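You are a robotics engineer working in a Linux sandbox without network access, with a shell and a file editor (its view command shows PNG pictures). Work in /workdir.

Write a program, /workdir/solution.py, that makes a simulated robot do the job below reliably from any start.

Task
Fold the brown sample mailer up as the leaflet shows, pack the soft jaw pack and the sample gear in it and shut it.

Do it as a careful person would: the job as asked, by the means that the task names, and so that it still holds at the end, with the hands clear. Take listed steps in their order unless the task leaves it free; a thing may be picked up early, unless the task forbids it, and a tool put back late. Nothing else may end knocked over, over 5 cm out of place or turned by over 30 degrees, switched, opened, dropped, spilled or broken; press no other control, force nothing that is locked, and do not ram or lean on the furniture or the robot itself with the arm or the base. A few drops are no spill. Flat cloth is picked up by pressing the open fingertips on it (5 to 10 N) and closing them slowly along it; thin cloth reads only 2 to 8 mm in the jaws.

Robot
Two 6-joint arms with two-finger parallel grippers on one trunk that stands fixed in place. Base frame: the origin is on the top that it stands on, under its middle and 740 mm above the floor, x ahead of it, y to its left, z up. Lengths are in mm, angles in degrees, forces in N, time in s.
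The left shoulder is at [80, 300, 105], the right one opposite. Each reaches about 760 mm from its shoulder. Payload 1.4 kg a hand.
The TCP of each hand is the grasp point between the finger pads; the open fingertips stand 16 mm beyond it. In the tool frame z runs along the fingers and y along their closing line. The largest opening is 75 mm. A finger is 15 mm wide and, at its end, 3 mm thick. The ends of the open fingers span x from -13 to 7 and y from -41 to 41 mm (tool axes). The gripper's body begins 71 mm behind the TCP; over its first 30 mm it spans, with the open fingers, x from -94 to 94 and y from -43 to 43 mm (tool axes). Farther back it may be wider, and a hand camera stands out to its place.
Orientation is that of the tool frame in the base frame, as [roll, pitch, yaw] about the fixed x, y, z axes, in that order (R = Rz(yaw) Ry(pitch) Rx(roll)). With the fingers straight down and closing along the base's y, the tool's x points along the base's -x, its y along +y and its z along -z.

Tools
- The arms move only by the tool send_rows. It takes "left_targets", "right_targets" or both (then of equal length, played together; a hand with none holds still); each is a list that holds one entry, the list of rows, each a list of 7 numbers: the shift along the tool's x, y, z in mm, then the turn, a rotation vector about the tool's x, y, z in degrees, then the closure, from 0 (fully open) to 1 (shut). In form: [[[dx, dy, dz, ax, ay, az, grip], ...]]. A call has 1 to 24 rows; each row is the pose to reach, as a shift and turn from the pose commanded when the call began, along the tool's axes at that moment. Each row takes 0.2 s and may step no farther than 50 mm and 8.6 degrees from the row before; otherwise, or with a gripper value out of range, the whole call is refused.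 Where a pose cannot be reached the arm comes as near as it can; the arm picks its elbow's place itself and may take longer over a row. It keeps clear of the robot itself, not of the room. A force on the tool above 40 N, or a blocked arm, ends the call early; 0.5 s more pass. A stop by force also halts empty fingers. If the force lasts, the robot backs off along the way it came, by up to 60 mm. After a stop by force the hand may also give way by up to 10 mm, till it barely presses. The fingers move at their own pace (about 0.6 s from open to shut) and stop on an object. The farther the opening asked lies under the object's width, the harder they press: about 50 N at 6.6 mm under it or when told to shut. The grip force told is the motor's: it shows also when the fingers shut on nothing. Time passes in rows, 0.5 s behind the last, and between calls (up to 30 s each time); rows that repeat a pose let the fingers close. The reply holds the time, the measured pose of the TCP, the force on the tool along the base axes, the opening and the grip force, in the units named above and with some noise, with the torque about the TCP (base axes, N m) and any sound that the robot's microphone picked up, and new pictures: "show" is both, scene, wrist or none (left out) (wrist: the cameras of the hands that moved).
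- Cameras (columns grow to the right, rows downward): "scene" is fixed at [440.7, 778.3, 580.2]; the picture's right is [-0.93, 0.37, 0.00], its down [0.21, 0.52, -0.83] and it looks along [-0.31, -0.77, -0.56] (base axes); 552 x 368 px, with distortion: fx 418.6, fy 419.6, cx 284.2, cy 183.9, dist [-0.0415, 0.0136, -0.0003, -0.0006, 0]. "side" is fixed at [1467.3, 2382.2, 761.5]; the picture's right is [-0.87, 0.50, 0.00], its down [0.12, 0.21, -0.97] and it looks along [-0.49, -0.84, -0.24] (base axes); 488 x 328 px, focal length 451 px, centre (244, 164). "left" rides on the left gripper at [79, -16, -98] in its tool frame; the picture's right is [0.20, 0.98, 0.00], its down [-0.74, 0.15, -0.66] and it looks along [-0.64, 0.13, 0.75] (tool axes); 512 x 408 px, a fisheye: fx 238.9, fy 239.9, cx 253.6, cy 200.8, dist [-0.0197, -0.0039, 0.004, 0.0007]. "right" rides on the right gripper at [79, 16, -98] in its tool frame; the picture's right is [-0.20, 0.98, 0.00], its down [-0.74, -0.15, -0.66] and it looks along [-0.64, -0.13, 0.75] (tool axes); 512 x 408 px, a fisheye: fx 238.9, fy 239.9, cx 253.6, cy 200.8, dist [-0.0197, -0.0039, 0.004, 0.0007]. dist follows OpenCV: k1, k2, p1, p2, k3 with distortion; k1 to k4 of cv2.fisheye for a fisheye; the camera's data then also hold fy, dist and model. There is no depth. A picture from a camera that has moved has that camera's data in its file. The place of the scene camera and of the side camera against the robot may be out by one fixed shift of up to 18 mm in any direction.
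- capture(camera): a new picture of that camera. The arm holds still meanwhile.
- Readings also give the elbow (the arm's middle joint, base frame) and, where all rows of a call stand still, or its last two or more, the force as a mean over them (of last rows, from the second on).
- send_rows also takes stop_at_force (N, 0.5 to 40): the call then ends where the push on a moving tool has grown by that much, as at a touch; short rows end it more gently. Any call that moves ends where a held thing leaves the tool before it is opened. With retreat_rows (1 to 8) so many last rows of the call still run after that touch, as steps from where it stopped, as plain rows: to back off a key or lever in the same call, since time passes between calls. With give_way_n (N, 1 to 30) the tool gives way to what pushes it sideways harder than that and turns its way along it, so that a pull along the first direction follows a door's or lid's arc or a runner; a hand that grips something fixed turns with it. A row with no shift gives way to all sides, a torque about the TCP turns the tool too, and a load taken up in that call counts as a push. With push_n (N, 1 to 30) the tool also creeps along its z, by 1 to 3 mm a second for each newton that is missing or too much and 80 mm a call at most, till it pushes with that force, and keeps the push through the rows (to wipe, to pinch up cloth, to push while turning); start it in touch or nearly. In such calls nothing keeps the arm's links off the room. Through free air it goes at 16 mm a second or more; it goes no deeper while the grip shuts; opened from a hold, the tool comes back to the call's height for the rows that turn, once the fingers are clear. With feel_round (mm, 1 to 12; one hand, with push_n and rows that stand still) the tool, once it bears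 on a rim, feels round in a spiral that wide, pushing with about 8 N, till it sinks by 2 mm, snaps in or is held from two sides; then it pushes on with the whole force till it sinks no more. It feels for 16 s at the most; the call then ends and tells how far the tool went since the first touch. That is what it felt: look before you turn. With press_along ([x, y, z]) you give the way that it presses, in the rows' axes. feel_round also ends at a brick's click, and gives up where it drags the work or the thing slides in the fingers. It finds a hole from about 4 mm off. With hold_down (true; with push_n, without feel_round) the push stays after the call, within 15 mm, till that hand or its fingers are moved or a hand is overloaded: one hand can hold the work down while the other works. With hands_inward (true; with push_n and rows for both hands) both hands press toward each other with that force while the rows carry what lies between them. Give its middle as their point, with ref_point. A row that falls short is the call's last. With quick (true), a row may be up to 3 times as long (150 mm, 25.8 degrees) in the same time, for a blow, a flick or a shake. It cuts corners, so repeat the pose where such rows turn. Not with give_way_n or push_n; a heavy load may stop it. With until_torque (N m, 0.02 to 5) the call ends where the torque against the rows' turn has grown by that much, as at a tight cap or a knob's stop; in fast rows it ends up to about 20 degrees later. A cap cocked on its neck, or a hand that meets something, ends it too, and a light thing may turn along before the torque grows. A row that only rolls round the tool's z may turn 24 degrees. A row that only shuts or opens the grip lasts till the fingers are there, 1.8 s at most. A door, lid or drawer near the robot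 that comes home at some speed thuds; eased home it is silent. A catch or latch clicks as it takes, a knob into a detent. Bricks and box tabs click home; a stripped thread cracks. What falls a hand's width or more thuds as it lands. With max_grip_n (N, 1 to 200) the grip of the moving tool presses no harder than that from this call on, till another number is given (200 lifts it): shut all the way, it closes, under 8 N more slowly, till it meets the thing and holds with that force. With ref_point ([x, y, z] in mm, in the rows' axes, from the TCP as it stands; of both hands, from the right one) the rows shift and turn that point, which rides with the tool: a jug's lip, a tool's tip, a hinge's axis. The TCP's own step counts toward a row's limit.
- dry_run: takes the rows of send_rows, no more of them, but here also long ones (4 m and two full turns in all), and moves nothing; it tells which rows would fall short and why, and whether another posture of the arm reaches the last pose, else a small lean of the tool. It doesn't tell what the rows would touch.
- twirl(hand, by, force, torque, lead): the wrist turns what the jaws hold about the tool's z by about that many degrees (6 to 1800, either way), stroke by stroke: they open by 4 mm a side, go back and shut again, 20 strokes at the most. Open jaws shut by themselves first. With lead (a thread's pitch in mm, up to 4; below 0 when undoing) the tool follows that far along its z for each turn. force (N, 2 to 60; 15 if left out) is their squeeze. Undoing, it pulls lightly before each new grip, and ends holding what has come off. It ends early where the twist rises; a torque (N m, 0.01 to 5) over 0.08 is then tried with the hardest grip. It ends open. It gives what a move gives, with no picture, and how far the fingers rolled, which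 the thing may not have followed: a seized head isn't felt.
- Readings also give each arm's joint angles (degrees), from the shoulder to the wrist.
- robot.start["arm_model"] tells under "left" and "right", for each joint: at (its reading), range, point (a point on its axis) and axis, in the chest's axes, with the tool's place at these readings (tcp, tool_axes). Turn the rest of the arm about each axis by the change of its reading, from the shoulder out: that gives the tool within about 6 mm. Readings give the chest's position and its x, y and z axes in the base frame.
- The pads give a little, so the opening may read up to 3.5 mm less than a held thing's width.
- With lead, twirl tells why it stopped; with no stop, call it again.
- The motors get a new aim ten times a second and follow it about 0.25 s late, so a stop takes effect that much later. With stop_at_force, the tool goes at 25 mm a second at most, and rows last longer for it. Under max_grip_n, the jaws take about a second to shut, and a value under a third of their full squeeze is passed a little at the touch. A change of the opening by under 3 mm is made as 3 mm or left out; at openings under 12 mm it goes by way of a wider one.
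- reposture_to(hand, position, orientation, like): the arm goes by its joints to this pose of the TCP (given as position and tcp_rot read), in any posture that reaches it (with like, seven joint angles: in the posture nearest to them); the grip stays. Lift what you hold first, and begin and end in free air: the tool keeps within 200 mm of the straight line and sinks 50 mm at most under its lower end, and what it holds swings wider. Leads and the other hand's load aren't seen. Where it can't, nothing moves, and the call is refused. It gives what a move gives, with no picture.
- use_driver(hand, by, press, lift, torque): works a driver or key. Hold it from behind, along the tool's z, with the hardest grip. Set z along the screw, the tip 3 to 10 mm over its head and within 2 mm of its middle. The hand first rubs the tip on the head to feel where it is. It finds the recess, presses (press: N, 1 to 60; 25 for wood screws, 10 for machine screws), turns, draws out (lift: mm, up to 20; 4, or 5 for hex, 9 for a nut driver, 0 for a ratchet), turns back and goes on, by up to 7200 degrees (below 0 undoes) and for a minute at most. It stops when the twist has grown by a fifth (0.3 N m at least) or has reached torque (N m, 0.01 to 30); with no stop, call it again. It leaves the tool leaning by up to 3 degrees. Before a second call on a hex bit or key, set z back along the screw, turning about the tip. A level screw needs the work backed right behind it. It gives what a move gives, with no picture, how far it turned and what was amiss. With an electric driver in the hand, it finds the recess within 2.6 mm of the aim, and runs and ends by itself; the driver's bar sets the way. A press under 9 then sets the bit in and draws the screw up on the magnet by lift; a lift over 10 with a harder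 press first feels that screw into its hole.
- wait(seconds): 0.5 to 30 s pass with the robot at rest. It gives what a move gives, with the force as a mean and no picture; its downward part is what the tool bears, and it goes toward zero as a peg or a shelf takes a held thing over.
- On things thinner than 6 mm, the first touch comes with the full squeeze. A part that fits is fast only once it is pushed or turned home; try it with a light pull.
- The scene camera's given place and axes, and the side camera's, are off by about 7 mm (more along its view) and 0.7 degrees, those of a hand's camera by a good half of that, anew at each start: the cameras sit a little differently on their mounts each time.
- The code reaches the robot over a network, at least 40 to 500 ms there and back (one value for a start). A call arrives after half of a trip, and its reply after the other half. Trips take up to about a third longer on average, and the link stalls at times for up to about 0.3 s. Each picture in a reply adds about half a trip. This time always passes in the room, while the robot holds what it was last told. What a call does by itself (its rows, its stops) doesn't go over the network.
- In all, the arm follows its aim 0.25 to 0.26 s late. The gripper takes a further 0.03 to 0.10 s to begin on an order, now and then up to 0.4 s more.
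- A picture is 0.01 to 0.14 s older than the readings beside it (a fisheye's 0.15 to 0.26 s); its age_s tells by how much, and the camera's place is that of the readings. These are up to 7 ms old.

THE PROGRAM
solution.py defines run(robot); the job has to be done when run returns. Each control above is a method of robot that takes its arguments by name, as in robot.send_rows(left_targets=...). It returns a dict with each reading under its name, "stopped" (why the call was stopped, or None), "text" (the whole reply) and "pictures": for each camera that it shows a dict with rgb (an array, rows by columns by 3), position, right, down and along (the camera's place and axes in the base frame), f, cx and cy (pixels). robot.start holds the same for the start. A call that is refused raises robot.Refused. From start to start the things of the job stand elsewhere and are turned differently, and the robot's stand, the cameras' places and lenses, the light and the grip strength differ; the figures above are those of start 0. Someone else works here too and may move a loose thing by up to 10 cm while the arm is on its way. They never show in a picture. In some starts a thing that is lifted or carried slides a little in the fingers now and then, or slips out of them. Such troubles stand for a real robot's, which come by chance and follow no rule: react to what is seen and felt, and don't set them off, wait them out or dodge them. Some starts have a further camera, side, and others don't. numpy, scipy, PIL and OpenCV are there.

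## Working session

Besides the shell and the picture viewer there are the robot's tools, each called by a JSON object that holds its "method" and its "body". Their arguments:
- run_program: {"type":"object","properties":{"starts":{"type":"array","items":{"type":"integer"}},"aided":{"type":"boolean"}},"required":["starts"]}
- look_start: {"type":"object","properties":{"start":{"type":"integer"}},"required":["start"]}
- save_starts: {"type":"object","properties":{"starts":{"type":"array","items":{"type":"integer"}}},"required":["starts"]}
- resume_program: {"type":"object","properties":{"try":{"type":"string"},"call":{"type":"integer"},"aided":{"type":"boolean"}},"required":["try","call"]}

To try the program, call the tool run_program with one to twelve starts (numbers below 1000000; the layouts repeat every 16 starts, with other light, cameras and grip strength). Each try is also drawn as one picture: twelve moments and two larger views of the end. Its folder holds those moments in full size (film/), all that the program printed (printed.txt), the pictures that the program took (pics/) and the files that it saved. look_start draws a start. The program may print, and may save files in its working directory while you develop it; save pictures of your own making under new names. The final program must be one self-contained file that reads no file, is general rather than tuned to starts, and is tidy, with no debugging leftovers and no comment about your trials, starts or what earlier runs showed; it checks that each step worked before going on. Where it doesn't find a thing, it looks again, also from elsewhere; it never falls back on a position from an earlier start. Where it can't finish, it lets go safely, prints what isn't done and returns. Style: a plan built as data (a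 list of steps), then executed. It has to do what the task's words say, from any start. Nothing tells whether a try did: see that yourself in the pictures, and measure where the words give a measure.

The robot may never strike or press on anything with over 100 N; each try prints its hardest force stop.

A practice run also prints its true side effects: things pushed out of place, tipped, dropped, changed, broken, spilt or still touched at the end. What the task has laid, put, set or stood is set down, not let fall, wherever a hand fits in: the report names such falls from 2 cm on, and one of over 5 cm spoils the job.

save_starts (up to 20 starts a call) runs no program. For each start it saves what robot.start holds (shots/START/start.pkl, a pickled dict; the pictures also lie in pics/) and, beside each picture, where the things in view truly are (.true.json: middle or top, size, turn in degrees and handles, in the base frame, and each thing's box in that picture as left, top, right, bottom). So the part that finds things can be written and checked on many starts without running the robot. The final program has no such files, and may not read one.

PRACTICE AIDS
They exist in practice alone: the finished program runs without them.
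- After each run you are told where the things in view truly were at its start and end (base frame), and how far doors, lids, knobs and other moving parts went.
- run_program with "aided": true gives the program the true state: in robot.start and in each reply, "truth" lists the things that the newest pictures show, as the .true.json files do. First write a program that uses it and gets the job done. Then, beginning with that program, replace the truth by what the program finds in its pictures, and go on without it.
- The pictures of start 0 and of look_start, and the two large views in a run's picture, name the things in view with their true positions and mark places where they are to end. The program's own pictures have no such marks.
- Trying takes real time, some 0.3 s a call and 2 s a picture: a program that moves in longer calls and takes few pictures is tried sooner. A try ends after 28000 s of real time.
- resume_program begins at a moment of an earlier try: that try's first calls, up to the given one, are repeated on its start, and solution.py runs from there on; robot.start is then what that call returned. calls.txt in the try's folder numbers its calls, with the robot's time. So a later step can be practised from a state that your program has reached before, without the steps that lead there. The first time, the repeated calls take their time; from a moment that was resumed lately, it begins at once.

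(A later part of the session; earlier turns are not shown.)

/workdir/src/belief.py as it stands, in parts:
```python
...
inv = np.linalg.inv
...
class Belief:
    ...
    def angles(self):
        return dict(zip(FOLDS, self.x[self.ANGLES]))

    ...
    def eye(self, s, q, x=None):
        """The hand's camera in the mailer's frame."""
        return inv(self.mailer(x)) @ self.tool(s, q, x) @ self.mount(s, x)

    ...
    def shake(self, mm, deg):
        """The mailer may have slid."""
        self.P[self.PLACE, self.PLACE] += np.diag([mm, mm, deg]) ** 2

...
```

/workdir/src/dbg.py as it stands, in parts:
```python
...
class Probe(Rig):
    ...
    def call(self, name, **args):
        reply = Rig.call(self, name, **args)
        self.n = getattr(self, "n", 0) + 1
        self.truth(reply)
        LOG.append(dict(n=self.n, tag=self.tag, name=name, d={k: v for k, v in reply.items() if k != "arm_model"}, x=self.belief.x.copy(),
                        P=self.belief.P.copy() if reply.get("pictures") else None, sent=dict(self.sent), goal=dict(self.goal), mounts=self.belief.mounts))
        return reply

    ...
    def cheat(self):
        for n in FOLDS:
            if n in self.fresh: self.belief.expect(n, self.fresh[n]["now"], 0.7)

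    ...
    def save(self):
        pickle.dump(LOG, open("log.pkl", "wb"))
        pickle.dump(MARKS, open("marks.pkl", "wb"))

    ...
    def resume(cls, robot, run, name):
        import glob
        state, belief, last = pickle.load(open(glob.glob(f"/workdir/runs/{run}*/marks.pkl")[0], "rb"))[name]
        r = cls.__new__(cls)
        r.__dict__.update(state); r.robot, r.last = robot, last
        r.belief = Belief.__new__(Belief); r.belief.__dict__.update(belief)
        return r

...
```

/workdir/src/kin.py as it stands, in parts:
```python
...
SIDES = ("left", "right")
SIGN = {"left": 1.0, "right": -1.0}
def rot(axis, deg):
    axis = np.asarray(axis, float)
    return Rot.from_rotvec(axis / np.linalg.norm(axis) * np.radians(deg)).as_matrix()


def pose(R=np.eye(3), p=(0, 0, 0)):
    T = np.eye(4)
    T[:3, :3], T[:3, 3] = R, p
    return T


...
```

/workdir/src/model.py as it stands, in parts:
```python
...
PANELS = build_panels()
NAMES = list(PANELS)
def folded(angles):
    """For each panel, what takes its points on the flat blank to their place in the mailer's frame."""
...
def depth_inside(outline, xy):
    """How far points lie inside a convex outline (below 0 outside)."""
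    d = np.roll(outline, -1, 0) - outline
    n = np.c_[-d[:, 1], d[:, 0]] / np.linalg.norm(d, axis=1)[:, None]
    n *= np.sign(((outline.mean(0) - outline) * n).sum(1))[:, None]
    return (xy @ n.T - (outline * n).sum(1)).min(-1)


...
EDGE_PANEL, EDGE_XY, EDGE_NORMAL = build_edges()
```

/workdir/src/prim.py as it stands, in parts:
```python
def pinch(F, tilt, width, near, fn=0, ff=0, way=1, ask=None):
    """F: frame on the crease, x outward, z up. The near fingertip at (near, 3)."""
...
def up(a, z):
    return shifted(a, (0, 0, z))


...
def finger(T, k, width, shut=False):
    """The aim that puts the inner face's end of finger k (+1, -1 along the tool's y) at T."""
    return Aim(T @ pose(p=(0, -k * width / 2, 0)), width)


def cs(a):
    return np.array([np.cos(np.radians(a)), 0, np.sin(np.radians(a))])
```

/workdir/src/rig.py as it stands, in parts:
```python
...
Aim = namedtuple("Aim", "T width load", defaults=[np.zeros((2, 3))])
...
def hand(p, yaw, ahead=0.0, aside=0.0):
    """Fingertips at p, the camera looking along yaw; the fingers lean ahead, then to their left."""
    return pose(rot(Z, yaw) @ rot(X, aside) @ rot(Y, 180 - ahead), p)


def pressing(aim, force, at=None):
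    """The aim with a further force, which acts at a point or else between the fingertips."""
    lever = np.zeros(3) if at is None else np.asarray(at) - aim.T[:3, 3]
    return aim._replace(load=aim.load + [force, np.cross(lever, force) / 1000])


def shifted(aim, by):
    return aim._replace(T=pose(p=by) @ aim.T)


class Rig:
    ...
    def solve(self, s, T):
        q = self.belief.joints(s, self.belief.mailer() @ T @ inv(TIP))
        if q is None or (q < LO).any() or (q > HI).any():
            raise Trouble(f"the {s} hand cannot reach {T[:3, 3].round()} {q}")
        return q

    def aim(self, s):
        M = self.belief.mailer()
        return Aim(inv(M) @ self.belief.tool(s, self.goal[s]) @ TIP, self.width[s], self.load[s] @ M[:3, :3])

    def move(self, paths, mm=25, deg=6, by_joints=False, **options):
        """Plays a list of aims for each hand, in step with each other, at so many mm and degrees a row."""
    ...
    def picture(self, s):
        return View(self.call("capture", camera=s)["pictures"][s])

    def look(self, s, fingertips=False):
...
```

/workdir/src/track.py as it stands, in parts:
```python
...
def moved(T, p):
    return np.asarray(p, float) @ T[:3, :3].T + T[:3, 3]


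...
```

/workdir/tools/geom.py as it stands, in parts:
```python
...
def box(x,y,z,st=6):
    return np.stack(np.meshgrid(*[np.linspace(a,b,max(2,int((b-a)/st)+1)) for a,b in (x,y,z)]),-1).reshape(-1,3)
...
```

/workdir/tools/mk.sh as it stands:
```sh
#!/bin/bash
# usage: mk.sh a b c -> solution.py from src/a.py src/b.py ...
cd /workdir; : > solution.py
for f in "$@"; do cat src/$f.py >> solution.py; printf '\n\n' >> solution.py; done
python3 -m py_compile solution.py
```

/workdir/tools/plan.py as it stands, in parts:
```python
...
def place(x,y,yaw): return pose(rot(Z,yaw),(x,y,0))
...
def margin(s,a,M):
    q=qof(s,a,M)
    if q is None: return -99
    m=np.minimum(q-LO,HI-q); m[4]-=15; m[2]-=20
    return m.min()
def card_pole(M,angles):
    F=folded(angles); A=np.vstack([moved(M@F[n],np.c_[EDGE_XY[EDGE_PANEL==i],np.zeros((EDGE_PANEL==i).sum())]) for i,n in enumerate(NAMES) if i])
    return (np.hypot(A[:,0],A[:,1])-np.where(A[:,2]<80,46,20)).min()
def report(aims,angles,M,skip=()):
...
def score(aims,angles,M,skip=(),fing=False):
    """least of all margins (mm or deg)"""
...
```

```bash
cd /workdir; python3 - <<'E'
import re
s=open('tools/plan.py').read()
s=s.replace("""    F=folded(angles); A=np.vstack([moved(M@F[n],np.c_[EDGE_XY[EDGE_PANEL==i],np.zeros((EDGE_PANEL==i).sum())]) for i,n in enumerate(NAMES) if i])
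""","""    F=folded(angles); A=np.vstack([moved(M@F[n],_GRID[n]) for n in ('lid','tuck','left wing','right wing')])
""").replace("def card_pole","""_G=box((-284,-118),(-140,140),(0,0),8); _GRID={n:_G[depth_inside(PANELS[n][3],_G[:,:2])>-3] for n in NAMES}
def card_pole""")
open('tools/plan.py','w').write(s)
E
cat > /tmp/s1.py <<'E'
exec(open('/workdir/tools/plan.py').read())
from multiprocessing import Pool
def grip(F,name,g,beta,flip):
    p=(-186,116*g)
    z=np.array([np.cos(np.radians(beta)),-g*np.sin(np.radians(beta)),0]); y=Z*flip
    return Aim(F[name]@pose(np.c_[np.cross(y,z),y,z],(*p,1.5)),6)
V=[]
for side in SIDES:
    name=f'{side} wing'; A=[{'front':80,'back':t} for t in (28,60,90,110,135)]
    for beta,flip in itertools.product((-30,-15,0,15,30,45,60),(1,-1)):
        G=[grip(folded(a),name,SIGN[side],beta,flip) for a in A]
        V.append((name,beta,flip,A,G))
def job(k):
    x,y,yaw=k; M=place(x,y,yaw); res=[]
    if min(card_pole(M,{'back':t}) for t in (0,15,30))<5: return res
    for name,beta,flip,A,G in V:
        if any(margin('left',g,M)<4 for g in G): continue
        sc=99
        for g,a in zip(G,A):
            sc=min(sc,score({'left':g},a,M))
            if sc<4: break
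        if sc>=4: res.append((round(sc),x,y,yaw,name,beta,flip))
    return res
res=sum(Pool(2).map(job,list(itertools.product((220,260,300,340),(-120,-60,0,60,120),range(-180,180,15)))),[])
res.sort(reverse=True); print(len(res))
import collections
seen=collections.Counter()
for r in res:
    k=(r[3],r[4])
    if seen[k]<2 : print(r)
    seen[k]+=1
print('min elevation by distance of tips (z=40), tool pointing outward')
for d in range(250,600,50):
    print(d,[next((e for e in range(0,90,3) if score({'left':Aim(hand((60+d*.7,300-d*.7,40),-45+az+90,0,-(90-e)),0)},{},np.eye(4))>3),None) for az in (-40,0,40,80)])
E
time python3 /tmp/s1.py | head -70
```

```text
13
(12, 340, -120, -135, 'right wing', 60, -1)
(9, 340, -60, -135, 'right wing', 30, -1)
(8, 340, 0, -120, 'right wing', 30, -1)
(7, 340, -60, -120, 'right wing', 45, -1)
(4, 300, -60, -150, 'right wing', 45, -1)
min elevation by distance of tips (z=40), tool pointing outward
250 [24, 60, None, None]
300 [18, 54, None, None]
350 [12, 45, None, None]
400 [6, 36, None, None]
450 [6, 18, 6, None]
500 [6, 6, 6, None]
550 [6, 6, 6, None]
real	0m1.898s
user	0m2.798s
sys	0m0.109s
```

```bash
cd /workdir; cat > src/e8.py <<'E'
def run(robot):
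    r = Probe.resume(robot, "013", "lifted")
    try:
        H = Aim(hand((-45, 60, 3), -90, 30), 75); F = pose(p=(57, -55, 0))
        def P(a, f=0, R=None, over=10, n=4.5):
            p = np.interp(a, [60, 110], [60, 54]) * cs(a) + (0, 0, 1.5) + 1.5 * cs(a - 90); p[2] -= np.interp(a, [60, 110], [over, -2])
            A = finger(F @ hand(p, 90, 30), -1, 75)
            return pressing(A, f * cs(a + 90) - (f > 0) * np.interp(a, [20, 55], [n, 0]) * cs(a), moved(F, p))
        def B(a, f):
            p = 52 * cs(a) + (0, 0, 1.5) + 1.5 * cs(a + 90)
            return pressing(finger(F @ hand(p, 90, 30), 1, 75), f * cs(a - 90), moved(F, p))
        r.move({"left": [up(H, 40)], "right": [shifted(P(20), (15, 0, 50))]}, by_joints=True)
        r.move({"left": [up(H, 5), H, pressing(H, (0, 0, -18))]}, mm=10)
        rest = 18; out = []
        for top, hold in ((128, 6), (50, 0), (72, 0), (85, 0), (100, 6), (120, 0), (30, 0), (25, 6), (70, 0), (100, 6), (128, 6)):
            if top > rest:
                r.move({"right": [up(r.aim("right"), 20), shifted(P(rest - 3), (15, 0, 40)), shifted(P(rest - 3), (12, 0, 0))]}, mm=20)
                r.move({"right": [P(rest, 0.1)] * 2 + [P(a, 0.1 + (a - rest) / 35) for a in np.arange(rest, top, 10)] + [P(top, (top - rest) / 35)]}, mm=10)
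                back = [P(a) for a in np.arange(top, max(rest, top * .45) - 10, -12)]; d = 15
            else:
                r.move({"right": [up(r.aim("right"), 20), shifted(B(rest, 0), (-12, 0, 40)), shifted(B(rest, 0), (-12, 0, 0))]}, mm=20)
                r.move({"right": [B(a, (rest - a) / 25) for a in np.linspace(rest, top, 5)]}, mm=10)
                back = [B(a, 0) for a in np.linspace(top, rest, 4)]; d = -12
            if hold: r.call("wait", seconds=hold)
            r.picture("left"); at = r.fresh["front"]["now"]
            r.move({"right": back + [shifted(back[-1], (d, 0, 0)), shifted(back[-1], (d, 0, 40))]}, mm=20)
            r.picture("left"); rest = r.fresh["front"]["now"]; r.cheat()
            print(at, hold, "->", rest)
            if top == 128: r.belief.shake(3, 1); f = r.look("right")
    finally:
        r.save()
E
tools/mk.sh kin cam model track belief rig dbg prim e8
```

```text
(no output)
```

{"method": "resume_program", "body": {"try": "013_start3", "call": 26, "aided": true}}

```text
start 3: the program ran to its end; ended at 146 s after 64 calls; force stops 0; side effects: sample box is still touched; sample box back is still touched; picture: runs/017_start3/film.png
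truly, at the start (base frame, mm): brown sample mailer middle [214.0, -4.0, 2.0], turned 85.0 degrees; soft jaw pack middle [326.0, 276.0, 10.0], turned 1.0 degrees; brown sample mailer inside top [210.0, -4.0, 3.0], turned 85.0 degrees; sample gear middle [291.0, -317.0, 9.0], turned 124.0 degrees; brown sample mailer right inner wall middle [232.0, 191.0, 2.0], turned to 0.0 degrees (shut 90.0, open 0.0); brown sample mailer left front ear middle [288.0, -131.0, 2.0], turned to -0.0 degrees (shut 90.0, open 0.0); thumb nut middle [315.0, -488.0, 7.0], turned 90.0 degrees; brown sample mailer right front ear middle [310.0, 107.0, 2.0], turned to -0.0 degrees (shut 90.0, open 0.0); brown sample mailer right wall top middle [229.0, 158.0, 2.0], turned to 0.0 degrees (shut 90.0, open 0.0); brown sample mailer left inner wall middle [196.0, -199.0, 2.0], turned to 0.0 degrees (shut 90.0, open 0.0); thumb nut middle [250.0, -488.0, 7.0], turned 90.0 degrees; brown sample mailer left wall top middle [199.0, -166.0, 2.0], turned to 0.0 degrees (shut 90.0, open 0.0); brown sample mailer right outer wall middle [226.0, 124.0, 2.0], turned to -0.0 degrees (shut 90.0, open 0.0); brown sample mailer left outer wall middle [202.0, -132.0, 2.0], turned to -0.0 degrees (shut 90.0, open 0.0); knurled work stop middle [210.0, 485.0, 7.0], turned 90.0 degrees; ribbed hand grip middle [165.0, -479.0, 24.0], turned 90.0 degrees
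truly, at the end (base frame, mm): brown sample mailer middle [211.0, -5.0, 2.0], turned 84.0 degrees; soft jaw pack middle [326.0, 276.0, 10.0], turned 1.0 degrees; brown sample mailer inside top [207.0, -5.0, 3.0], turned 84.0 degrees; sample gear middle [291.0, -317.0, 9.0], turned 124.0 degrees; brown sample mailer right back ear middle [139.0, 123.0, 2.0], turned to 0.1 degrees (shut 90.0, open 0.0); brown sample mailer right outer wall middle [225.0, 123.0, 2.0], turned to 0.1 degrees (shut 90.0, open 0.0); brown sample mailer back wall middle [124.0, 4.0, 2.0], turned to 0.0 degrees (shut 90.0, open 0.0); brown sample mailer left front ear middle [266.0, -132.0, 28.0], turned to 0.0 degrees (shut 90.0, open 0.0); brown sample mailer front wall middle [279.0, -12.0, 29.0], turned to 66.4 degrees (shut 90.0, open 0.0); brown sample mailer right wall top middle [228.0, 157.0, 2.0], turned to -0.0 degrees (shut 90.0, open 0.0); brown sample mailer right front ear middle [292.0, 107.0, 28.0], turned to 0.0 degrees (shut 90.0, open 0.0); brown sample mailer left outer wall middle [197.0, -133.0, 2.0], turned to 0.0 degrees (shut 90.0, open 0.0); brown sample mailer right lid wing middle [51.0, 122.0, 2.0], turned to 0.1 degrees (shut 90.0, open 0.0); brown sample mailer right inner wall middle [232.0, 190.0, 2.0], turned to -0.0 degrees (shut 90.0, open 0.0); brown sample mailer lid middle [40.0, 13.0, 2.0], turned to 0.0 degrees (shut 90.0, open 0.0); brown sample mailer left wall top middle [194.0, -167.0, 2.0], turned to -0.0 degrees (shut 90.0, open 0.0)
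truly, parts that move: brown sample mailer right inner wall turns from 90 (shut) to 0 (open) degrees: 0 at the start, 0 to 0 on the way, -0 at the end; brown sample mailer left front ear turns from 90 (shut) to 0 (open) degrees: -0 at the start, -0 to -0 on the way, 0 at the end; brown sample mailer right front ear turns from 90 (shut) to 0 (open) degrees: -0 at the start, -0 to -0 on the way, 0 at the end; brown sample mailer right wall top turns from 90 (shut) to 0 (open) degrees: 0 at the start, 0 to 0 on the way, -0 at the end; brown sample mailer left inner wall turns from 90 (shut) to 0 (open) degrees: 0 at the start, 0 to 0 on the way, -0 at the end; brown sample mailer left wall top turns from 90 (shut) to 0 (open) degrees: 0 at the start, 0 to 0 on the way, -0 at the end; brown sample mailer right outer wall turns from 90 (shut) to 0 (open) degrees: -0 at the start, -0 to 0.1 on the way, 0.1 at the end; brown sample mailer left outer wall turns from 90 (shut) to 0 (open) degrees: -0 at the start, -0 to 0.1 on the way, 0 at the end
122.1 6 -> 70.7
47.3 0 -> 56.3
71.8 0 -> 70.7
82.2 0 -> 70.7
94.9 6 -> 70.7
111.6 0 -> 70.7
28.6 0 -> 51.0
25.1 6 -> 43.4
69.2 0 -> 57.8
95.3 6 -> 57.8
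117.3 6 -> 66.4
```

```bash
cd /workdir
cat >> tools/plan.py <<'E'
OTHER={'left':'right','right':'left'}
def best_variant(variants,M,floor_=0):
    best=(-99,None)
    for tag,keys in variants:
        if any(margin(s,a,M)<max(3,best[0]) for aims,_ in keys for s,a in aims.items()): continue
        sc=99
        for aims,ang in keys:
            sc=min(sc,score(aims,ang,M))
            if sc<=max(best[0],floor_): break
        else: best=(round(sc),tag)
    return best
E
cat > /tmp/s2.py <<'E'
exec(open('/workdir/tools/plan.py').read())
from multiprocessing import Pool
def bp(s,g,way,tmax=58):
    F=pose(rot(Z,180),(-57,g*102,0))
    return [({s:pinch(F,t,63,-6,way=way)},{'front':21,'back':max(t+4,0)}) for t in (-3,30,tmax)]
BP=[((s,g,way),bp(s,g,way)) for s in SIDES for g in (1,-1) for way in (1,-1)]
def rod(t,y,psi,e,flip,r=55):
    p=np.array([-57,y,1.5])+r*cs(180-t)+4*cs(270-t)
    return Aim(hand(p,psi+90*flip,0,-flip*(90-e)),0)
def entry(y,psi,flip):
    a=rod(42,y,psi,10,flip); return shifted(a,-170*np.array([np.cos(np.radians(psi)),np.sin(np.radians(psi)),0]))
PU=[]
for s,y,psi,flip in itertools.product(SIDES,(-50,0,50),(-25,0,25),(1,-1)):
    PU.append(((s,y,psi,flip),[({s:entry(y,psi,flip)},{'front':80,'back':42})]+[({s:rod(t,y,psi,e,flip)},{'front':80,'back':t}) for t,e in ((50,12),(70,28),(90,45),(115,60),(140,70))]))
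def job(k):
    x,y,yaw=k; M=place(x,y,yaw)
    if min(card_pole(M,{'back':t}) for t in (0,15,30))<5: return None
    return k,best_variant(BP,M,-30),best_variant(PU,M,-30)
res=[r for r in Pool(2).map(job,list(itertools.product((220,250,280,310),(-150,-100,-50,0),range(-180,1,15)))) if r]
res.sort(key=lambda r:-min(r[1][0],r[2][0]))
for r in res[:30]: print(r)
E
time python3 /tmp/s2.py | head -70
```

```text
((220, -150, -180), (18, ('right', -1, 1)), (-99, None))
((220, -150, -165), (16, ('left', -1, -1)), (-99, None))
((220, -150, -150), (-99, None), (-99, None))
((220, -150, -135), (-99, None), (-99, None))
((220, -150, -120), (6, ('right', 1, -1)), (-99, None))
((220, -150, -105), (17, ('right', 1, -1)), (-99, None))
((220, -150, -90), (17, ('right', 1, -1)), (-99, None))
((220, -100, -180), (17, ('left', -1, -1)), (-99, None))
((220, -100, -165), (21, ('right', -1, 1)), (-99, None))
((220, -100, -150), (13, ('right', -1, 1)), (-99, None))
((220, -100, -135), (-99, None), (-99, None))
((220, -100, -120), (4, ('right', 1, -1)), (-99, None))
((220, -100, -105), (16, ('right', 1, -1)), (-99, None))
((220, -100, -90), (20, ('right', 1, -1)), (-99, None))
((220, -50, -180), (18, ('left', -1, -1)), (-99, None))
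((220, -50, -165), (15, ('left', -1, -1)), (-99, None))
((220, -50, -150), (15, ('right', -1, 1)), (-99, None))
((220, -50, -135), (-3, ('right', -1, 1)), (-99, None))
((220, -50, -120), (6, ('right', 1, -1)), (-99, None))
((220, -50, -105), (18, ('right', 1, -1)), (-99, None))
((220, -50, -90), (16, ('right', 1, -1)), (-99, None))
((220, -50, -75), (14, ('right', 1, -1)), (-99, None))
((220, 0, -180), (12, ('right', 1, 1)), (-99, None))
((220, 0, -165), (15, ('left', -1, -1)), (-99, None))
((220, 0, -150), (20, ('left', -1, -1)), (-99, None))
((220, 0, -135), (5, ('right', -1, -1)), (-99, None))
((220, 0, -120), (11, ('right', 1, -1)), (-99, None))
((220, 0, -105), (10, ('right', 1, -1)), (-99, None))
((220, 0, -90), (4, ('right', 1, -1)), (-99, None))
((220, 0, -75), (-99, None), (-99, None))
real	0m1.941s
user	0m3.266s
sys	0m0.040s
```

```bash
cd /workdir; sed -i '/^res=/,$d' /tmp/s2.py; cat > /tmp/s3.py <<'E'
exec(open('/tmp/s2.py').read())
M=place(235,-90,-90)
for tag,keys in PU:
    if tag[0]=='left' and tag[1]==0:
        print(tag)
        for aims,ang in keys: print('  ',ang['back'],report(aims,ang,M))
E
python3 /tmp/s3.py
```

```text
('left', 0, -25, 1)
   42 l q[ -1  56  88 105  28 -71] m-17 fl-38 po257 ob161 sg80 F99: B99:/
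   50 l q[ 28  28 123  17  12  12] m-5 fl13 po184 ob153 sg75 F0.0:back B0.0:plate/lid
   70 l q[ 33  20 118  27  29  16] m12 fl49 po184 ob170 sg80 F0.0:back B0.0:plate/lid
   90 l q[ 41  19 108  38  47  21] m30 fl80 po166 ob197 sg80 F0.0:back B0.0:plate/lid
   115 l q[49 23 95 48 63 27] m40 fl91 po144 ob237 sg80 F0.0:back B4.0:plate/lid
   140 l q[54 30 85 55 73 31] m33 fl87 po136 ob226 sg80 F0.3:back B35.4:plate/lid
('left', 0, -25, -1)
   42 l q[ -9  45 112  95  36 104] m-7 fl-38 po260 ob147 sg66 F99: B99:/
   50 l q[  29   13  148    3   13 -163] m-45 fl13 po156 ob141 sg75 F0.0:back B8.5:plate/lid
   70 l q[  36    2  141   17   30 -158] m-40 fl49 po152 ob159 sg80 F0.0:back B14.9:plate/lid
   90 l q[  46    0  131   30   49 -152] m-34 fl80 po142 ob190 sg80 F0.0:back B21.3:plate/lid
   115 l q[  56    6  118   40   64 -146] m-28 fl98 po129 ob218 sg80 F0.0:back B38.5:plate/lid
   140 l q[  62   14  108   46   74 -142] m-24 fl97 po129 ob219 sg80 F0.3:back B59.9:plate/lid
('left', 0, 0, 1)
   42 l q[-15  33 131  72  18 -57] m1 fl-34 po246 ob36 sg28 F99: B99:/
   50 l q[ 28  21 157 -63  30  68] m-2 fl13 po133 ob105 sg65 F0.5:back B15.1:plate/left wing
   70 l q[ 34   4 146 -16  43  55] m9 fl49 po139 ob143 sg80 F0.6:back B21.3:plate/left wing
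   90 l q[ 42   3 129  13  58  52] m26 fl80 po124 ob205 sg80 F0.7:back B25.8:plate/lid
   115 l q[ 50  12 111  33  71  54] m44 fl98 po121 ob247 sg80 F1.1:back B40.6:plate/left wing
   140 l q[55 22 98 44 79 56] m44 fl92 po124 ob208 sg80 F1.6:back B99:/
('left', 0, 0, -1)
   42 l q[-25  28 150  69  27 111] m5 fl-37 po234 ob35 sg35 F99: B99:/
   50 l q[  42   20  175  -87   43 -103] m-20 fl13 po110 ob27 sg80 F0.5:back B15.1:plate/right wing
   70 l q[  49  -12  163  -25   55 -112] m-8 fl49 po106 ob69 sg80 F0.6:back B21.3:plate/right wing
   90 l q[  57  -11  144    7   67 -115] m3 fl80 po105 ob146 sg80 F0.7:back B25.8:plate/lid
   115 l q[  64    1  125   27   77 -113] m5 fl98 po120 ob215 sg80 F1.1:back B40.6:plate/right wing
   140 l q[  67   12  111   39   82 -111] m7 fl98 po119 ob181 sg80 F1.6:back B99:/
('left', 0, 25, 1)
   42 l q[-34  10 168  44  14 -43] m-13 fl-24 po178 ob0 sg41 F99: B99:/
   50 l q[ 39  23 174 -94  65  84] m-19 fl13 po75 ob32 sg80 F0.0:back B8.5:plate/lid
   70 l q[ 44  -9 162 -34  72  80] m-7 fl49 po94 ob72 sg80 F0.0:back B11.6:cam/right wing
   90 l q[ 50  -8 142   2  79  79] m13 fl80 po91 ob153 sg80 F0.0:back B16.4:cam/right wing
   115 l q[ 55   4 122  25  85  81] m33 fl98 po107 ob205 sg80 F0.0:back B38.5:plate/lid
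   140 l q[ 57  15 107  38  87  83] m35 fl96 po131 ob171 sg80 F0.3:back B59.9:plate/lid
('left', 0, 25, -1)
   42 l q[-150   35  178   45  124   83] m-23 fl-37 po142 ob0 sg63 F99: B99:/
   50 l q[  69   26  178 -102   94  -89] m-23 fl13 po74 ob14 sg80 F0.0:back B0.0:plate/lid
   70 l q[ 70 -12 165 -35  95 -87] m-10 fl49 po67 ob59 sg80 F0.0:back B0.0:plate/lid
   90 l q[ 71 -10 144   1  94 -86] m11 fl80 po66 ob145 sg80 F0.0:back B0.0:plate/lid
   115 l q[ 72   3 123  25  93 -84] m32 fl98 po91 ob180 sg80 F0.0:back B4.0:plate/lid
   140 l q[ 72  15 107  38  92 -83] m35 fl96 po97 ob152 sg80 F0.3:back B35.4:plate/lid
```

```bash
cd /workdir; cat > /tmp/s3.py <<'E'
exec(open('/tmp/s2.py').read())
def mk(seq):
    return [((s,y,psi,flip),[({s:rod(t,y,psi,e,flip)},{'front':20,'back':t}) for t,e in seq]) for s,y,psi,flip in itertools.product(('left',),(-60,0,60),(-20,0,20),(1,-1))]
S={'45':mk(((47,13),(70,28),(90,45),(140,70))),'55':mk(((57,22),(70,33),(90,50),(140,70))),'65':mk(((66,30),(90,50),(140,70)))}
def job(k):
    x,y,yaw=k; M=place(x,y,yaw)
    if min(card_pole(M,{'back':t}) for t in (35,50))<5: return None
    return k,[best_variant(v,M,-10) for v in S.values()]
res=[r for r in Pool(2).map(job,list(itertools.product((220,260,300),(-180,-120,-60,0,60,120,180),range(-180,180,15)))) if r]
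for i,n in enumerate(S):
    res.sort(key=lambda r:-r[1][i][0]); print(n,sum(r[1][i][0]>8 for r in res))
    for r in res[:9]: print('  ',r[0],r[1][i])
E
time python3 /tmp/s3.py
```

```text
45 10
   (220, -180, -105) (9, ('left', -60, 0, 1))
   (220, -180, -90) (9, ('left', 60, 0, 1))
   (220, -120, -90) (9, ('left', 60, 0, 1))
   (260, -180, -105) (9, ('left', -60, 0, 1))
   (260, -180, -90) (9, ('left', 0, 0, 1))
   (260, -120, -90) (9, ('left', 60, 0, 1))
   (300, -180, -90) (9, ('left', -60, 0, 1))
   (300, -180, -75) (9, ('left', 60, 0, 1))
   (300, -120, -90) (9, ('left', 0, 0, 1))
55 33
   (220, -180, -105) (10, ('left', 60, 0, 1))
   (220, -180, -90) (10, ('left', 60, 0, 1))
   (220, -120, -90) (10, ('left', 60, 0, 1))
   (260, -180, -105) (10, ('left', 0, 0, 1))
   (260, -180, -90) (10, ('left', 60, 0, 1))
   (260, -120, -90) (10, ('left', 60, 0, 1))
   (300, -180, -90) (10, ('left', 0, 0, 1))
   (300, -180, -75) (10, ('left', 60, 0, 1))
   (300, -120, -90) (10, ('left', 60, 0, 1))
65 94
   (220, -180, -105) (12, ('left', -60, 0, 1))
   (220, -180, -90) (12, ('left', 0, 0, 1))
   (220, -120, -90) (12, ('left', 60, 0, 1))
   (260, -180, -105) (12, ('left', -60, 0, 1))
   (260, -180, -90) (12, ('left', -60, 0, 1))
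   (260, -120, -90) (12, ('left', 0, 0, 1))
   (300, -180, -90) (12, ('left', -60, 0, 1))
   (300, -180, -75) (12, ('left', -60, 0, 1))
   (300, -120, -90) (12, ('left', -60, 0, 1))
real	0m12.198s
user	0m21.580s
sys	0m0.078s
```

```bash
cd /workdir; cat > src/touch.py <<'E'
CREASE = 1.05e-3 * np.pi / 180
RISE = np.arange(0, 52, 2.0)
FINGER = np.array([(x, y, -h) for h in RISE for x in np.linspace(-5.5 - np.interp(h, [0, 16, 36, 56], [0, 13, 31, 58]), 5.5, 8)
                   for y in (0, np.interp(h, [0, 16, 36, 56], [2.5, 6, 12, 21]))])


def mirrored(aim, g):
    """The aim for the mailer's left side (g = 1), or its mirror image for the right side (g = -1)."""
    S = np.diag([1, g, 1, 1.0])
    return Aim(S @ aim.T @ S, aim.width, aim.load * [(1, g, 1), (g, 1, g)])


def crease_torque(name, angle, rest=0.0):
    """What it takes (N m) to hold a crease at an angle; it yields, but springs back in part."""
    outline = PANELS[name][3]
    return CREASE * np.linalg.norm(outline[0] - outline[-1]) * min(angle - rest, 0.42 * angle + 7)


def fold_force(frames, p, torques):
    """The least force at p that gives these torques about the creases."""
    levers = []
    for name in torques:
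        _, hinge, way, _ = PANELS[name]
        levers.append(np.cross(frames[name][:3, :3] @ np.cross(way, Z), p - moved(frames[name], hinge)) / 1000)
    J = np.array(levers)
    return np.linalg.solve(J.T @ J + 0.006 ** 2 * np.eye(3), J.T @ list(torques.values()))


def touch(angles, name, point, turn, width=0.0, lead=1, rests=None, gap=0.0):
    """The aim at which a finger bears on the outer face of a flap near a point of it, and holds it at these angles."""
    frames = folded(angles)
    T = hand(moved(frames[name], (*point, 0)), *turn)
    fingers = [FINGER * (1, lead, 1)] + [FINGER * (1, -lead, 1)] * (width == 0)
    P = moved(inv(frames[name]) @ T, np.vstack(fingers))
    P = P[depth_inside(PANELS[name][3], P[:, :2]) > -0.5]
    deepest = P[P[:, 2].argmax()]
    T = pose(p=-frames[name][:3, 2] * (deepest[2] + gap)) @ T @ pose(p=(0, -lead * width / 2, 0))
    if rests is None:
        return Aim(T, width)
    at = moved(frames[name], (*deepest[:2], 0))
    return pressing(Aim(T, width), fold_force(frames, at, {n: crease_torque(n, angles[n], rests[n]) for n in rests}), at)
E
cat > /tmp/s4.py <<'E'
exec(open('/workdir/tools/plan.py').read()); exec(open('/workdir/src/touch.py').read())
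W={'front':79,'back':79}
EARS={f'{s} {e} ear':88 for s in SIDES for e in('front','back')}
def side(g,o,t): s='left' if g>0 else 'right'; return {f'{s} outer':o,f'{s} top':t,f'{s} inner':t}
BOX={**EARS,'front':87,'back':87,**side(1,90,90),**side(-1,90,90)}
def fear(ah,a0,a1):
    n='left front ear'
    return [(touch({**W,n:f},n,(75,137),(-90,ah,np.interp(f,[0,150],[a0,a1])),rests={n:0}),{**W,n:f}) for f in (0,45,90,120,152)]
def bear(ah,a0,a1):
    n='left back ear'
    return [(touch({**W,n:f},n,(-np.interp(f,[0,90],[92,78]),140),(-90,ah,np.interp(f,[0,150],[a0,a1])),rests={n:0}),{**W,n:f}) for f in (0,30,60,90,120,152)]
def spinch(way,x,tmax,lean=0):
    F=pose(rot(Z,90),(x,166.3,0))
    return [(pinch(F,t,64,-6,way=way),{**W,**EARS,'left inner':max(t+4,0)}) for t in (-3,tmax)]
def sroll(yaw,ah,x):
    out=[]; k=1 if yaw==180 else -1
    for o,t,tilt,w in ((0,8,40,0),(30,14,40,0),(60,27,35,30),(85,45,24,55),(90,60,11,45),(90,75,0,30),(90,90,0,10)):
        A={**W,**EARS,**side(1,o,t)}
        out.append((touch(A,'left inner',(x,208),(yaw,ah,k*tilt),w,lead=k,rests={n:0 for n in side(1,0,0)}),A))
    return out
def wroll(beta,psi):
    out=[]; n='left wing'
    for f,w in ((0,0),(45,0),(80,44),(115,41),(152,24)):
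        A={**BOX,n:f}; out.append((touch(A,n,(-180,127),(-90+psi,beta,0),w,lead=1,rests={n:0}),A))
    return out
def troll(yaw,e0,e1):
    out=[]
    for l,t in ((0,0),(25,12),(50,25),(55,50),(55,80),(55,108),(70,105)):
        A={**BOX,'left wing':90,'right wing':90,'lid':l,'tuck':t}; e=np.interp(l+t,[0,160],[e0,e1])
        turn=(180,e,0) if yaw==180 else (yaw,0,e*yaw/90)
        out.append((touch(A,'tuck',(-np.interp(l+t,[0,100],[272,262]),0),turn,rests={'lid':0,'tuck':0}),A))
    return out
OPS={'fear':{p:fear(*p) for p in itertools.product((20,35),(-15,0),(0,18))},
 'bear':{p:bear(*p) for p in itertools.product((10,25,40),(-35,-45),(-30,-40))},
 'spinch':{p:spinch(*p) for p in itertools.product((1,-1),(0,12),(35,))},
 'sroll':{p:sroll(*p) for p in [(180,a,x) for a in (10,20,30) for x in (10,25)]+[(0,a,x) for a in (-10,-20) for x in (10,25)]},
 'wroll':{p:wroll(*p) for p in itertools.product((65,75,85),(-15,0,15))},
 'troll':{p:troll(*p) for p in itertools.product((180,90,-90),(20,35,50),(20,40))}}
if __name__=='__main__':
  for x,y,yaw in [(200,0,180),(250,0,180),(290,0,180),(250,60,180),(250,-60,180),(200,0,0),(260,0,0)]:
    M=place(x,y,yaw); print((x,y,yaw))
    for n,V in OPS.items():
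        print('   ',n,[best_variant([(p,[({s:a},A) for a,A in K]) for p,K in V.items()],M,-20) for s in SIDES])
E
time python3 /tmp/s4.py
```

```text
(200, 0, 180)
    fear [(-99, None), (0, (20, -15, 0))]
    bear [(-99, None), (0, (10, -35, -30))]
    spinch [(-99, None), (0, (1, 0, 35))]
    sroll [(-99, None), (-99, None)]
    wroll [(-99, None), (9, (65, 0))]
    troll [(-16, (180, 50, 40)), (-16, (180, 50, 40))]
(250, 0, 180)
    fear [(-99, None), (11, (20, 0, 0))]
    bear [(-99, None), (0, (10, -35, -30))]
    spinch [(-99, None), (0, (1, 0, 35))]
    sroll [(-99, None), (3, (180, 10, 25))]
    wroll [(-99, None), (14, (65, -15))]
    troll [(12, (90, 50, 40)), (12, (-90, 50, 40))]
(290, 0, 180)
    fear [(-99, None), (16, (20, 0, 0))]
    bear [(-99, None), (0, (10, -35, -30))]
    spinch [(-99, None), (0, (1, 0, 35))]
    sroll [(-99, None), (11, (180, 10, 25))]
    wroll [(-99, None), (16, (65, -15))]
    troll [(22, (180, 50, 40)), (22, (180, 50, 40))]
(250, 60, 180)
    fear [(-99, None), (20, (20, 0, 0))]
    bear [(-99, None), (0, (10, -35, -30))]
    spinch [(0, (1, 12, 35)), (0, (1, 0, 35))]
    sroll [(-99, None), (-99, None)]
    wroll [(-99, None), (14, (65, 0))]
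    troll [(16, (180, 50, 40)), (9, (180, 50, 40))]
(250, -60, 180)
    fear [(-99, None), (6, (20, 0, 0))]
    bear [(-99, None), (-99, None)]
    spinch [(-99, None), (0, (1, 0, 35))]
    sroll [(-99, None), (8, (180, 10, 25))]
    wroll [(-99, None), (9, (65, -15))]
    troll [(9, (180, 50, 40)), (16, (180, 50, 40))]
(200, 0, 0)
    fear [(27, (20, -15, 0)), (-99, None)]
    bear [(1, (40, -35, -30)), (-99, None)]
    spinch [(0, (-1, 0, 35)), (-99, None)]
    sroll [(6, (0, -10, 25)), (-99, None)]
    wroll [(8, (65, -15)), (-99, None)]
    troll [(-99, None), (-99, None)]
(260, 0, 0)
    fear [(33, (20, 0, 0)), (-99, None)]
    bear [(13, (40, -35, -30)), (-99, None)]
    spinch [(0, (-1, 0, 35)), (-99, None)]
    sroll [(6, (0, -10, 25)), (-99, None)]
    wroll [(9, (65, 0)), (-99, None)]
    troll [(-99, None), (-99, None)]
real	0m4.490s
user	0m4.492s
sys	0m0.070s
```

```bash
cd /workdir && ls -la . src tools runs && wc -l src/*.py tools/*
```

```text
.:
total 72
drwxr-xr-x  9 agent agent  4096 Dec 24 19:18 .
drwxr-xr-x 22 root  root   4096 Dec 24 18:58 ..
drwxr-xr-x  2 agent agent  4096 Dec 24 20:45 __pycache__
drwxr-xr-x  2 agent agent  4096 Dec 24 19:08 pics
drwxr-xr-x 21 agent agent  4096 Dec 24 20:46 runs
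drwxr-xr-x 18 agent agent  4096 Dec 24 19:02 shots
-rw-r--r--  1 agent agent 32498 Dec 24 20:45 solution.py
drwxr-xr-x  2 agent agent  4096 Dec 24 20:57 src
drwxr-xr-x  3 agent agent  4096 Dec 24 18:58 start0
drwxr-xr-x  2 agent agent  4096 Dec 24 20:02 tools

runs:
total 624
drwxr-xr-x 21 agent agent   4096 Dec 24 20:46 .
drwxr-xr-x  9 agent agent   4096 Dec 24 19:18 ..
drwxr-xr-x  4 agent agent   4096 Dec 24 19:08 002_start0
drwxr-xr-x  4 agent agent   4096 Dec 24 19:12 003_start12
drwxr-xr-x  4 agent agent   4096 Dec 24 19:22 004_start12
drwxr-xr-x  4 agent agent   4096 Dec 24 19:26 005_start12
drwxr-xr-x  4 agent agent   4096 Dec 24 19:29 006_start12
drwxr-xr-x  4 agent agent   4096 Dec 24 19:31 007_start3
drwxr-xr-x  4 agent agent   4096 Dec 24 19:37 008_start12
drwxr-xr-x  4 agent agent   4096 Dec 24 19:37 008_start3
drwxr-xr-x  4 agent agent   4096 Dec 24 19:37 008_start5
drwxr-xr-x  4 agent agent   4096 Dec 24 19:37 008_start7
drwxr-xr-x  4 agent agent   4096 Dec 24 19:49 009_start3
drwxr-xr-x  4 agent agent   4096 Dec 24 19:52 010_start3
drwxr-xr-x  4 agent agent   4096 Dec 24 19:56 011_start3
drwxr-xr-x  4 agent agent   4096 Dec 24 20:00 012_start3
drwxr-xr-x  4 agent agent   4096 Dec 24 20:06 013_start3
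drwxr-xr-x  4 agent agent   4096 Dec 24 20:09 014_start3
drwxr-xr-x  4 agent agent   4096 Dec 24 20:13 015_start3
drwxr-xr-x  4 agent agent   4096 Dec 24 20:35 016_start3
drwxr-xr-x  4 agent agent   4096 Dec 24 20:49 017_start3
-rw-r--r--  1 agent agent 259053 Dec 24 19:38 cal.pkl
-rw-r--r--  1 agent agent 287611 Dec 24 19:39 cal2.pkl

src:
total 100
drwxr-xr-x 2 agent agent 4096 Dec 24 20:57 .
drwxr-xr-x 9 agent agent 4096 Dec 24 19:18 ..
-rw-r--r-- 1 agent agent 3518 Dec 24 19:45 belief.py
-rw-r--r-- 1 agent agent 2323 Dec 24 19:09 cam.py
-rw-r--r-- 1 agent agent 3659 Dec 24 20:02 dbg.py
-rw-r--r-- 1 agent agent 5405 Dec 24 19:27 dev.py
-rw-r--r-- 1 agent agent 1465 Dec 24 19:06 e1.py
-rw-r--r-- 1 agent agent 1633 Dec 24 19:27 e2.py
-rw-r--r-- 1 agent agent 1634 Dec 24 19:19 e3.py
-rw-r--r-- 1 agent agent 1758 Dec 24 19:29 e4.py
-rw-r--r-- 1 agent agent 1030 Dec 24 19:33 e5.py
-rw-r--r-- 1 agent agent 1672 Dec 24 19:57 e6.py
-rw-r--r-- 1 agent agent 1732 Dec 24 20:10 e7.py
-rw-r--r-- 1 agent agent 2166 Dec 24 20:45 e8.py
-rw-r--r-- 1 agent agent 2458 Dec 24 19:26 kin.py
-rw-r--r-- 1 agent agent 3805 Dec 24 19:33 model.py
-rw-r--r-- 1 agent agent 1875 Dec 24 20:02 prim.py
-rw-r--r-- 1 agent agent 6531 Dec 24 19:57 rig.py
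-rw-r--r-- 1 agent agent 2028 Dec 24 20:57 touch.py
-rw-r--r-- 1 agent agent 6145 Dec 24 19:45 track.py
-rw-r--r-- 1 agent agent 6466 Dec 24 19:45 track_old.py

tools:
total 36
drwxr-xr-x 2 agent agent 4096 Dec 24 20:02 .
drwxr-xr-x 9 agent agent 4096 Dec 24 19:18 ..
-rw-r--r-- 1 agent agent 1707 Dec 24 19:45 common.py
-rw-r--r-- 1 agent agent 2053 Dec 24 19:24 geom.py
-rwxr-xr-x 1 agent agent  221 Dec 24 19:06 mk.sh
-rw-r--r-- 1 agent agent 2445 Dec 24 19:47 mock.py
-rw-r--r-- 1 agent agent  665 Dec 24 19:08 mont.py
-rw-r--r-- 1 agent agent 3430 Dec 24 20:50 plan.py
-rw-r--r-- 1 agent agent 1677 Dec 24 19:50 show.py
   86 src/belief.py
   56 src/cam.py
   85 src/dbg.py
  141 src/dev.py
   28 src/e1.py
   27 src/e2.py
   34 src/e3.py
   30 src/e4.py
   21 src/e5.py
   30 src/e6.py
   27 src/e7.py
   31 src/e8.py
   72 src/kin.py
   85 src/model.py
   39 src/prim.py
  142 src/rig.py
   41 src/touch.py
  132 src/track.py
  139 src/track_old.py
   29 tools/common.py
   27 tools/geom.py
    5 tools/mk.sh
   42 tools/mock.py
   15 tools/mont.py
   64 tools/plan.py
   22 tools/show.py
 1450 total
```

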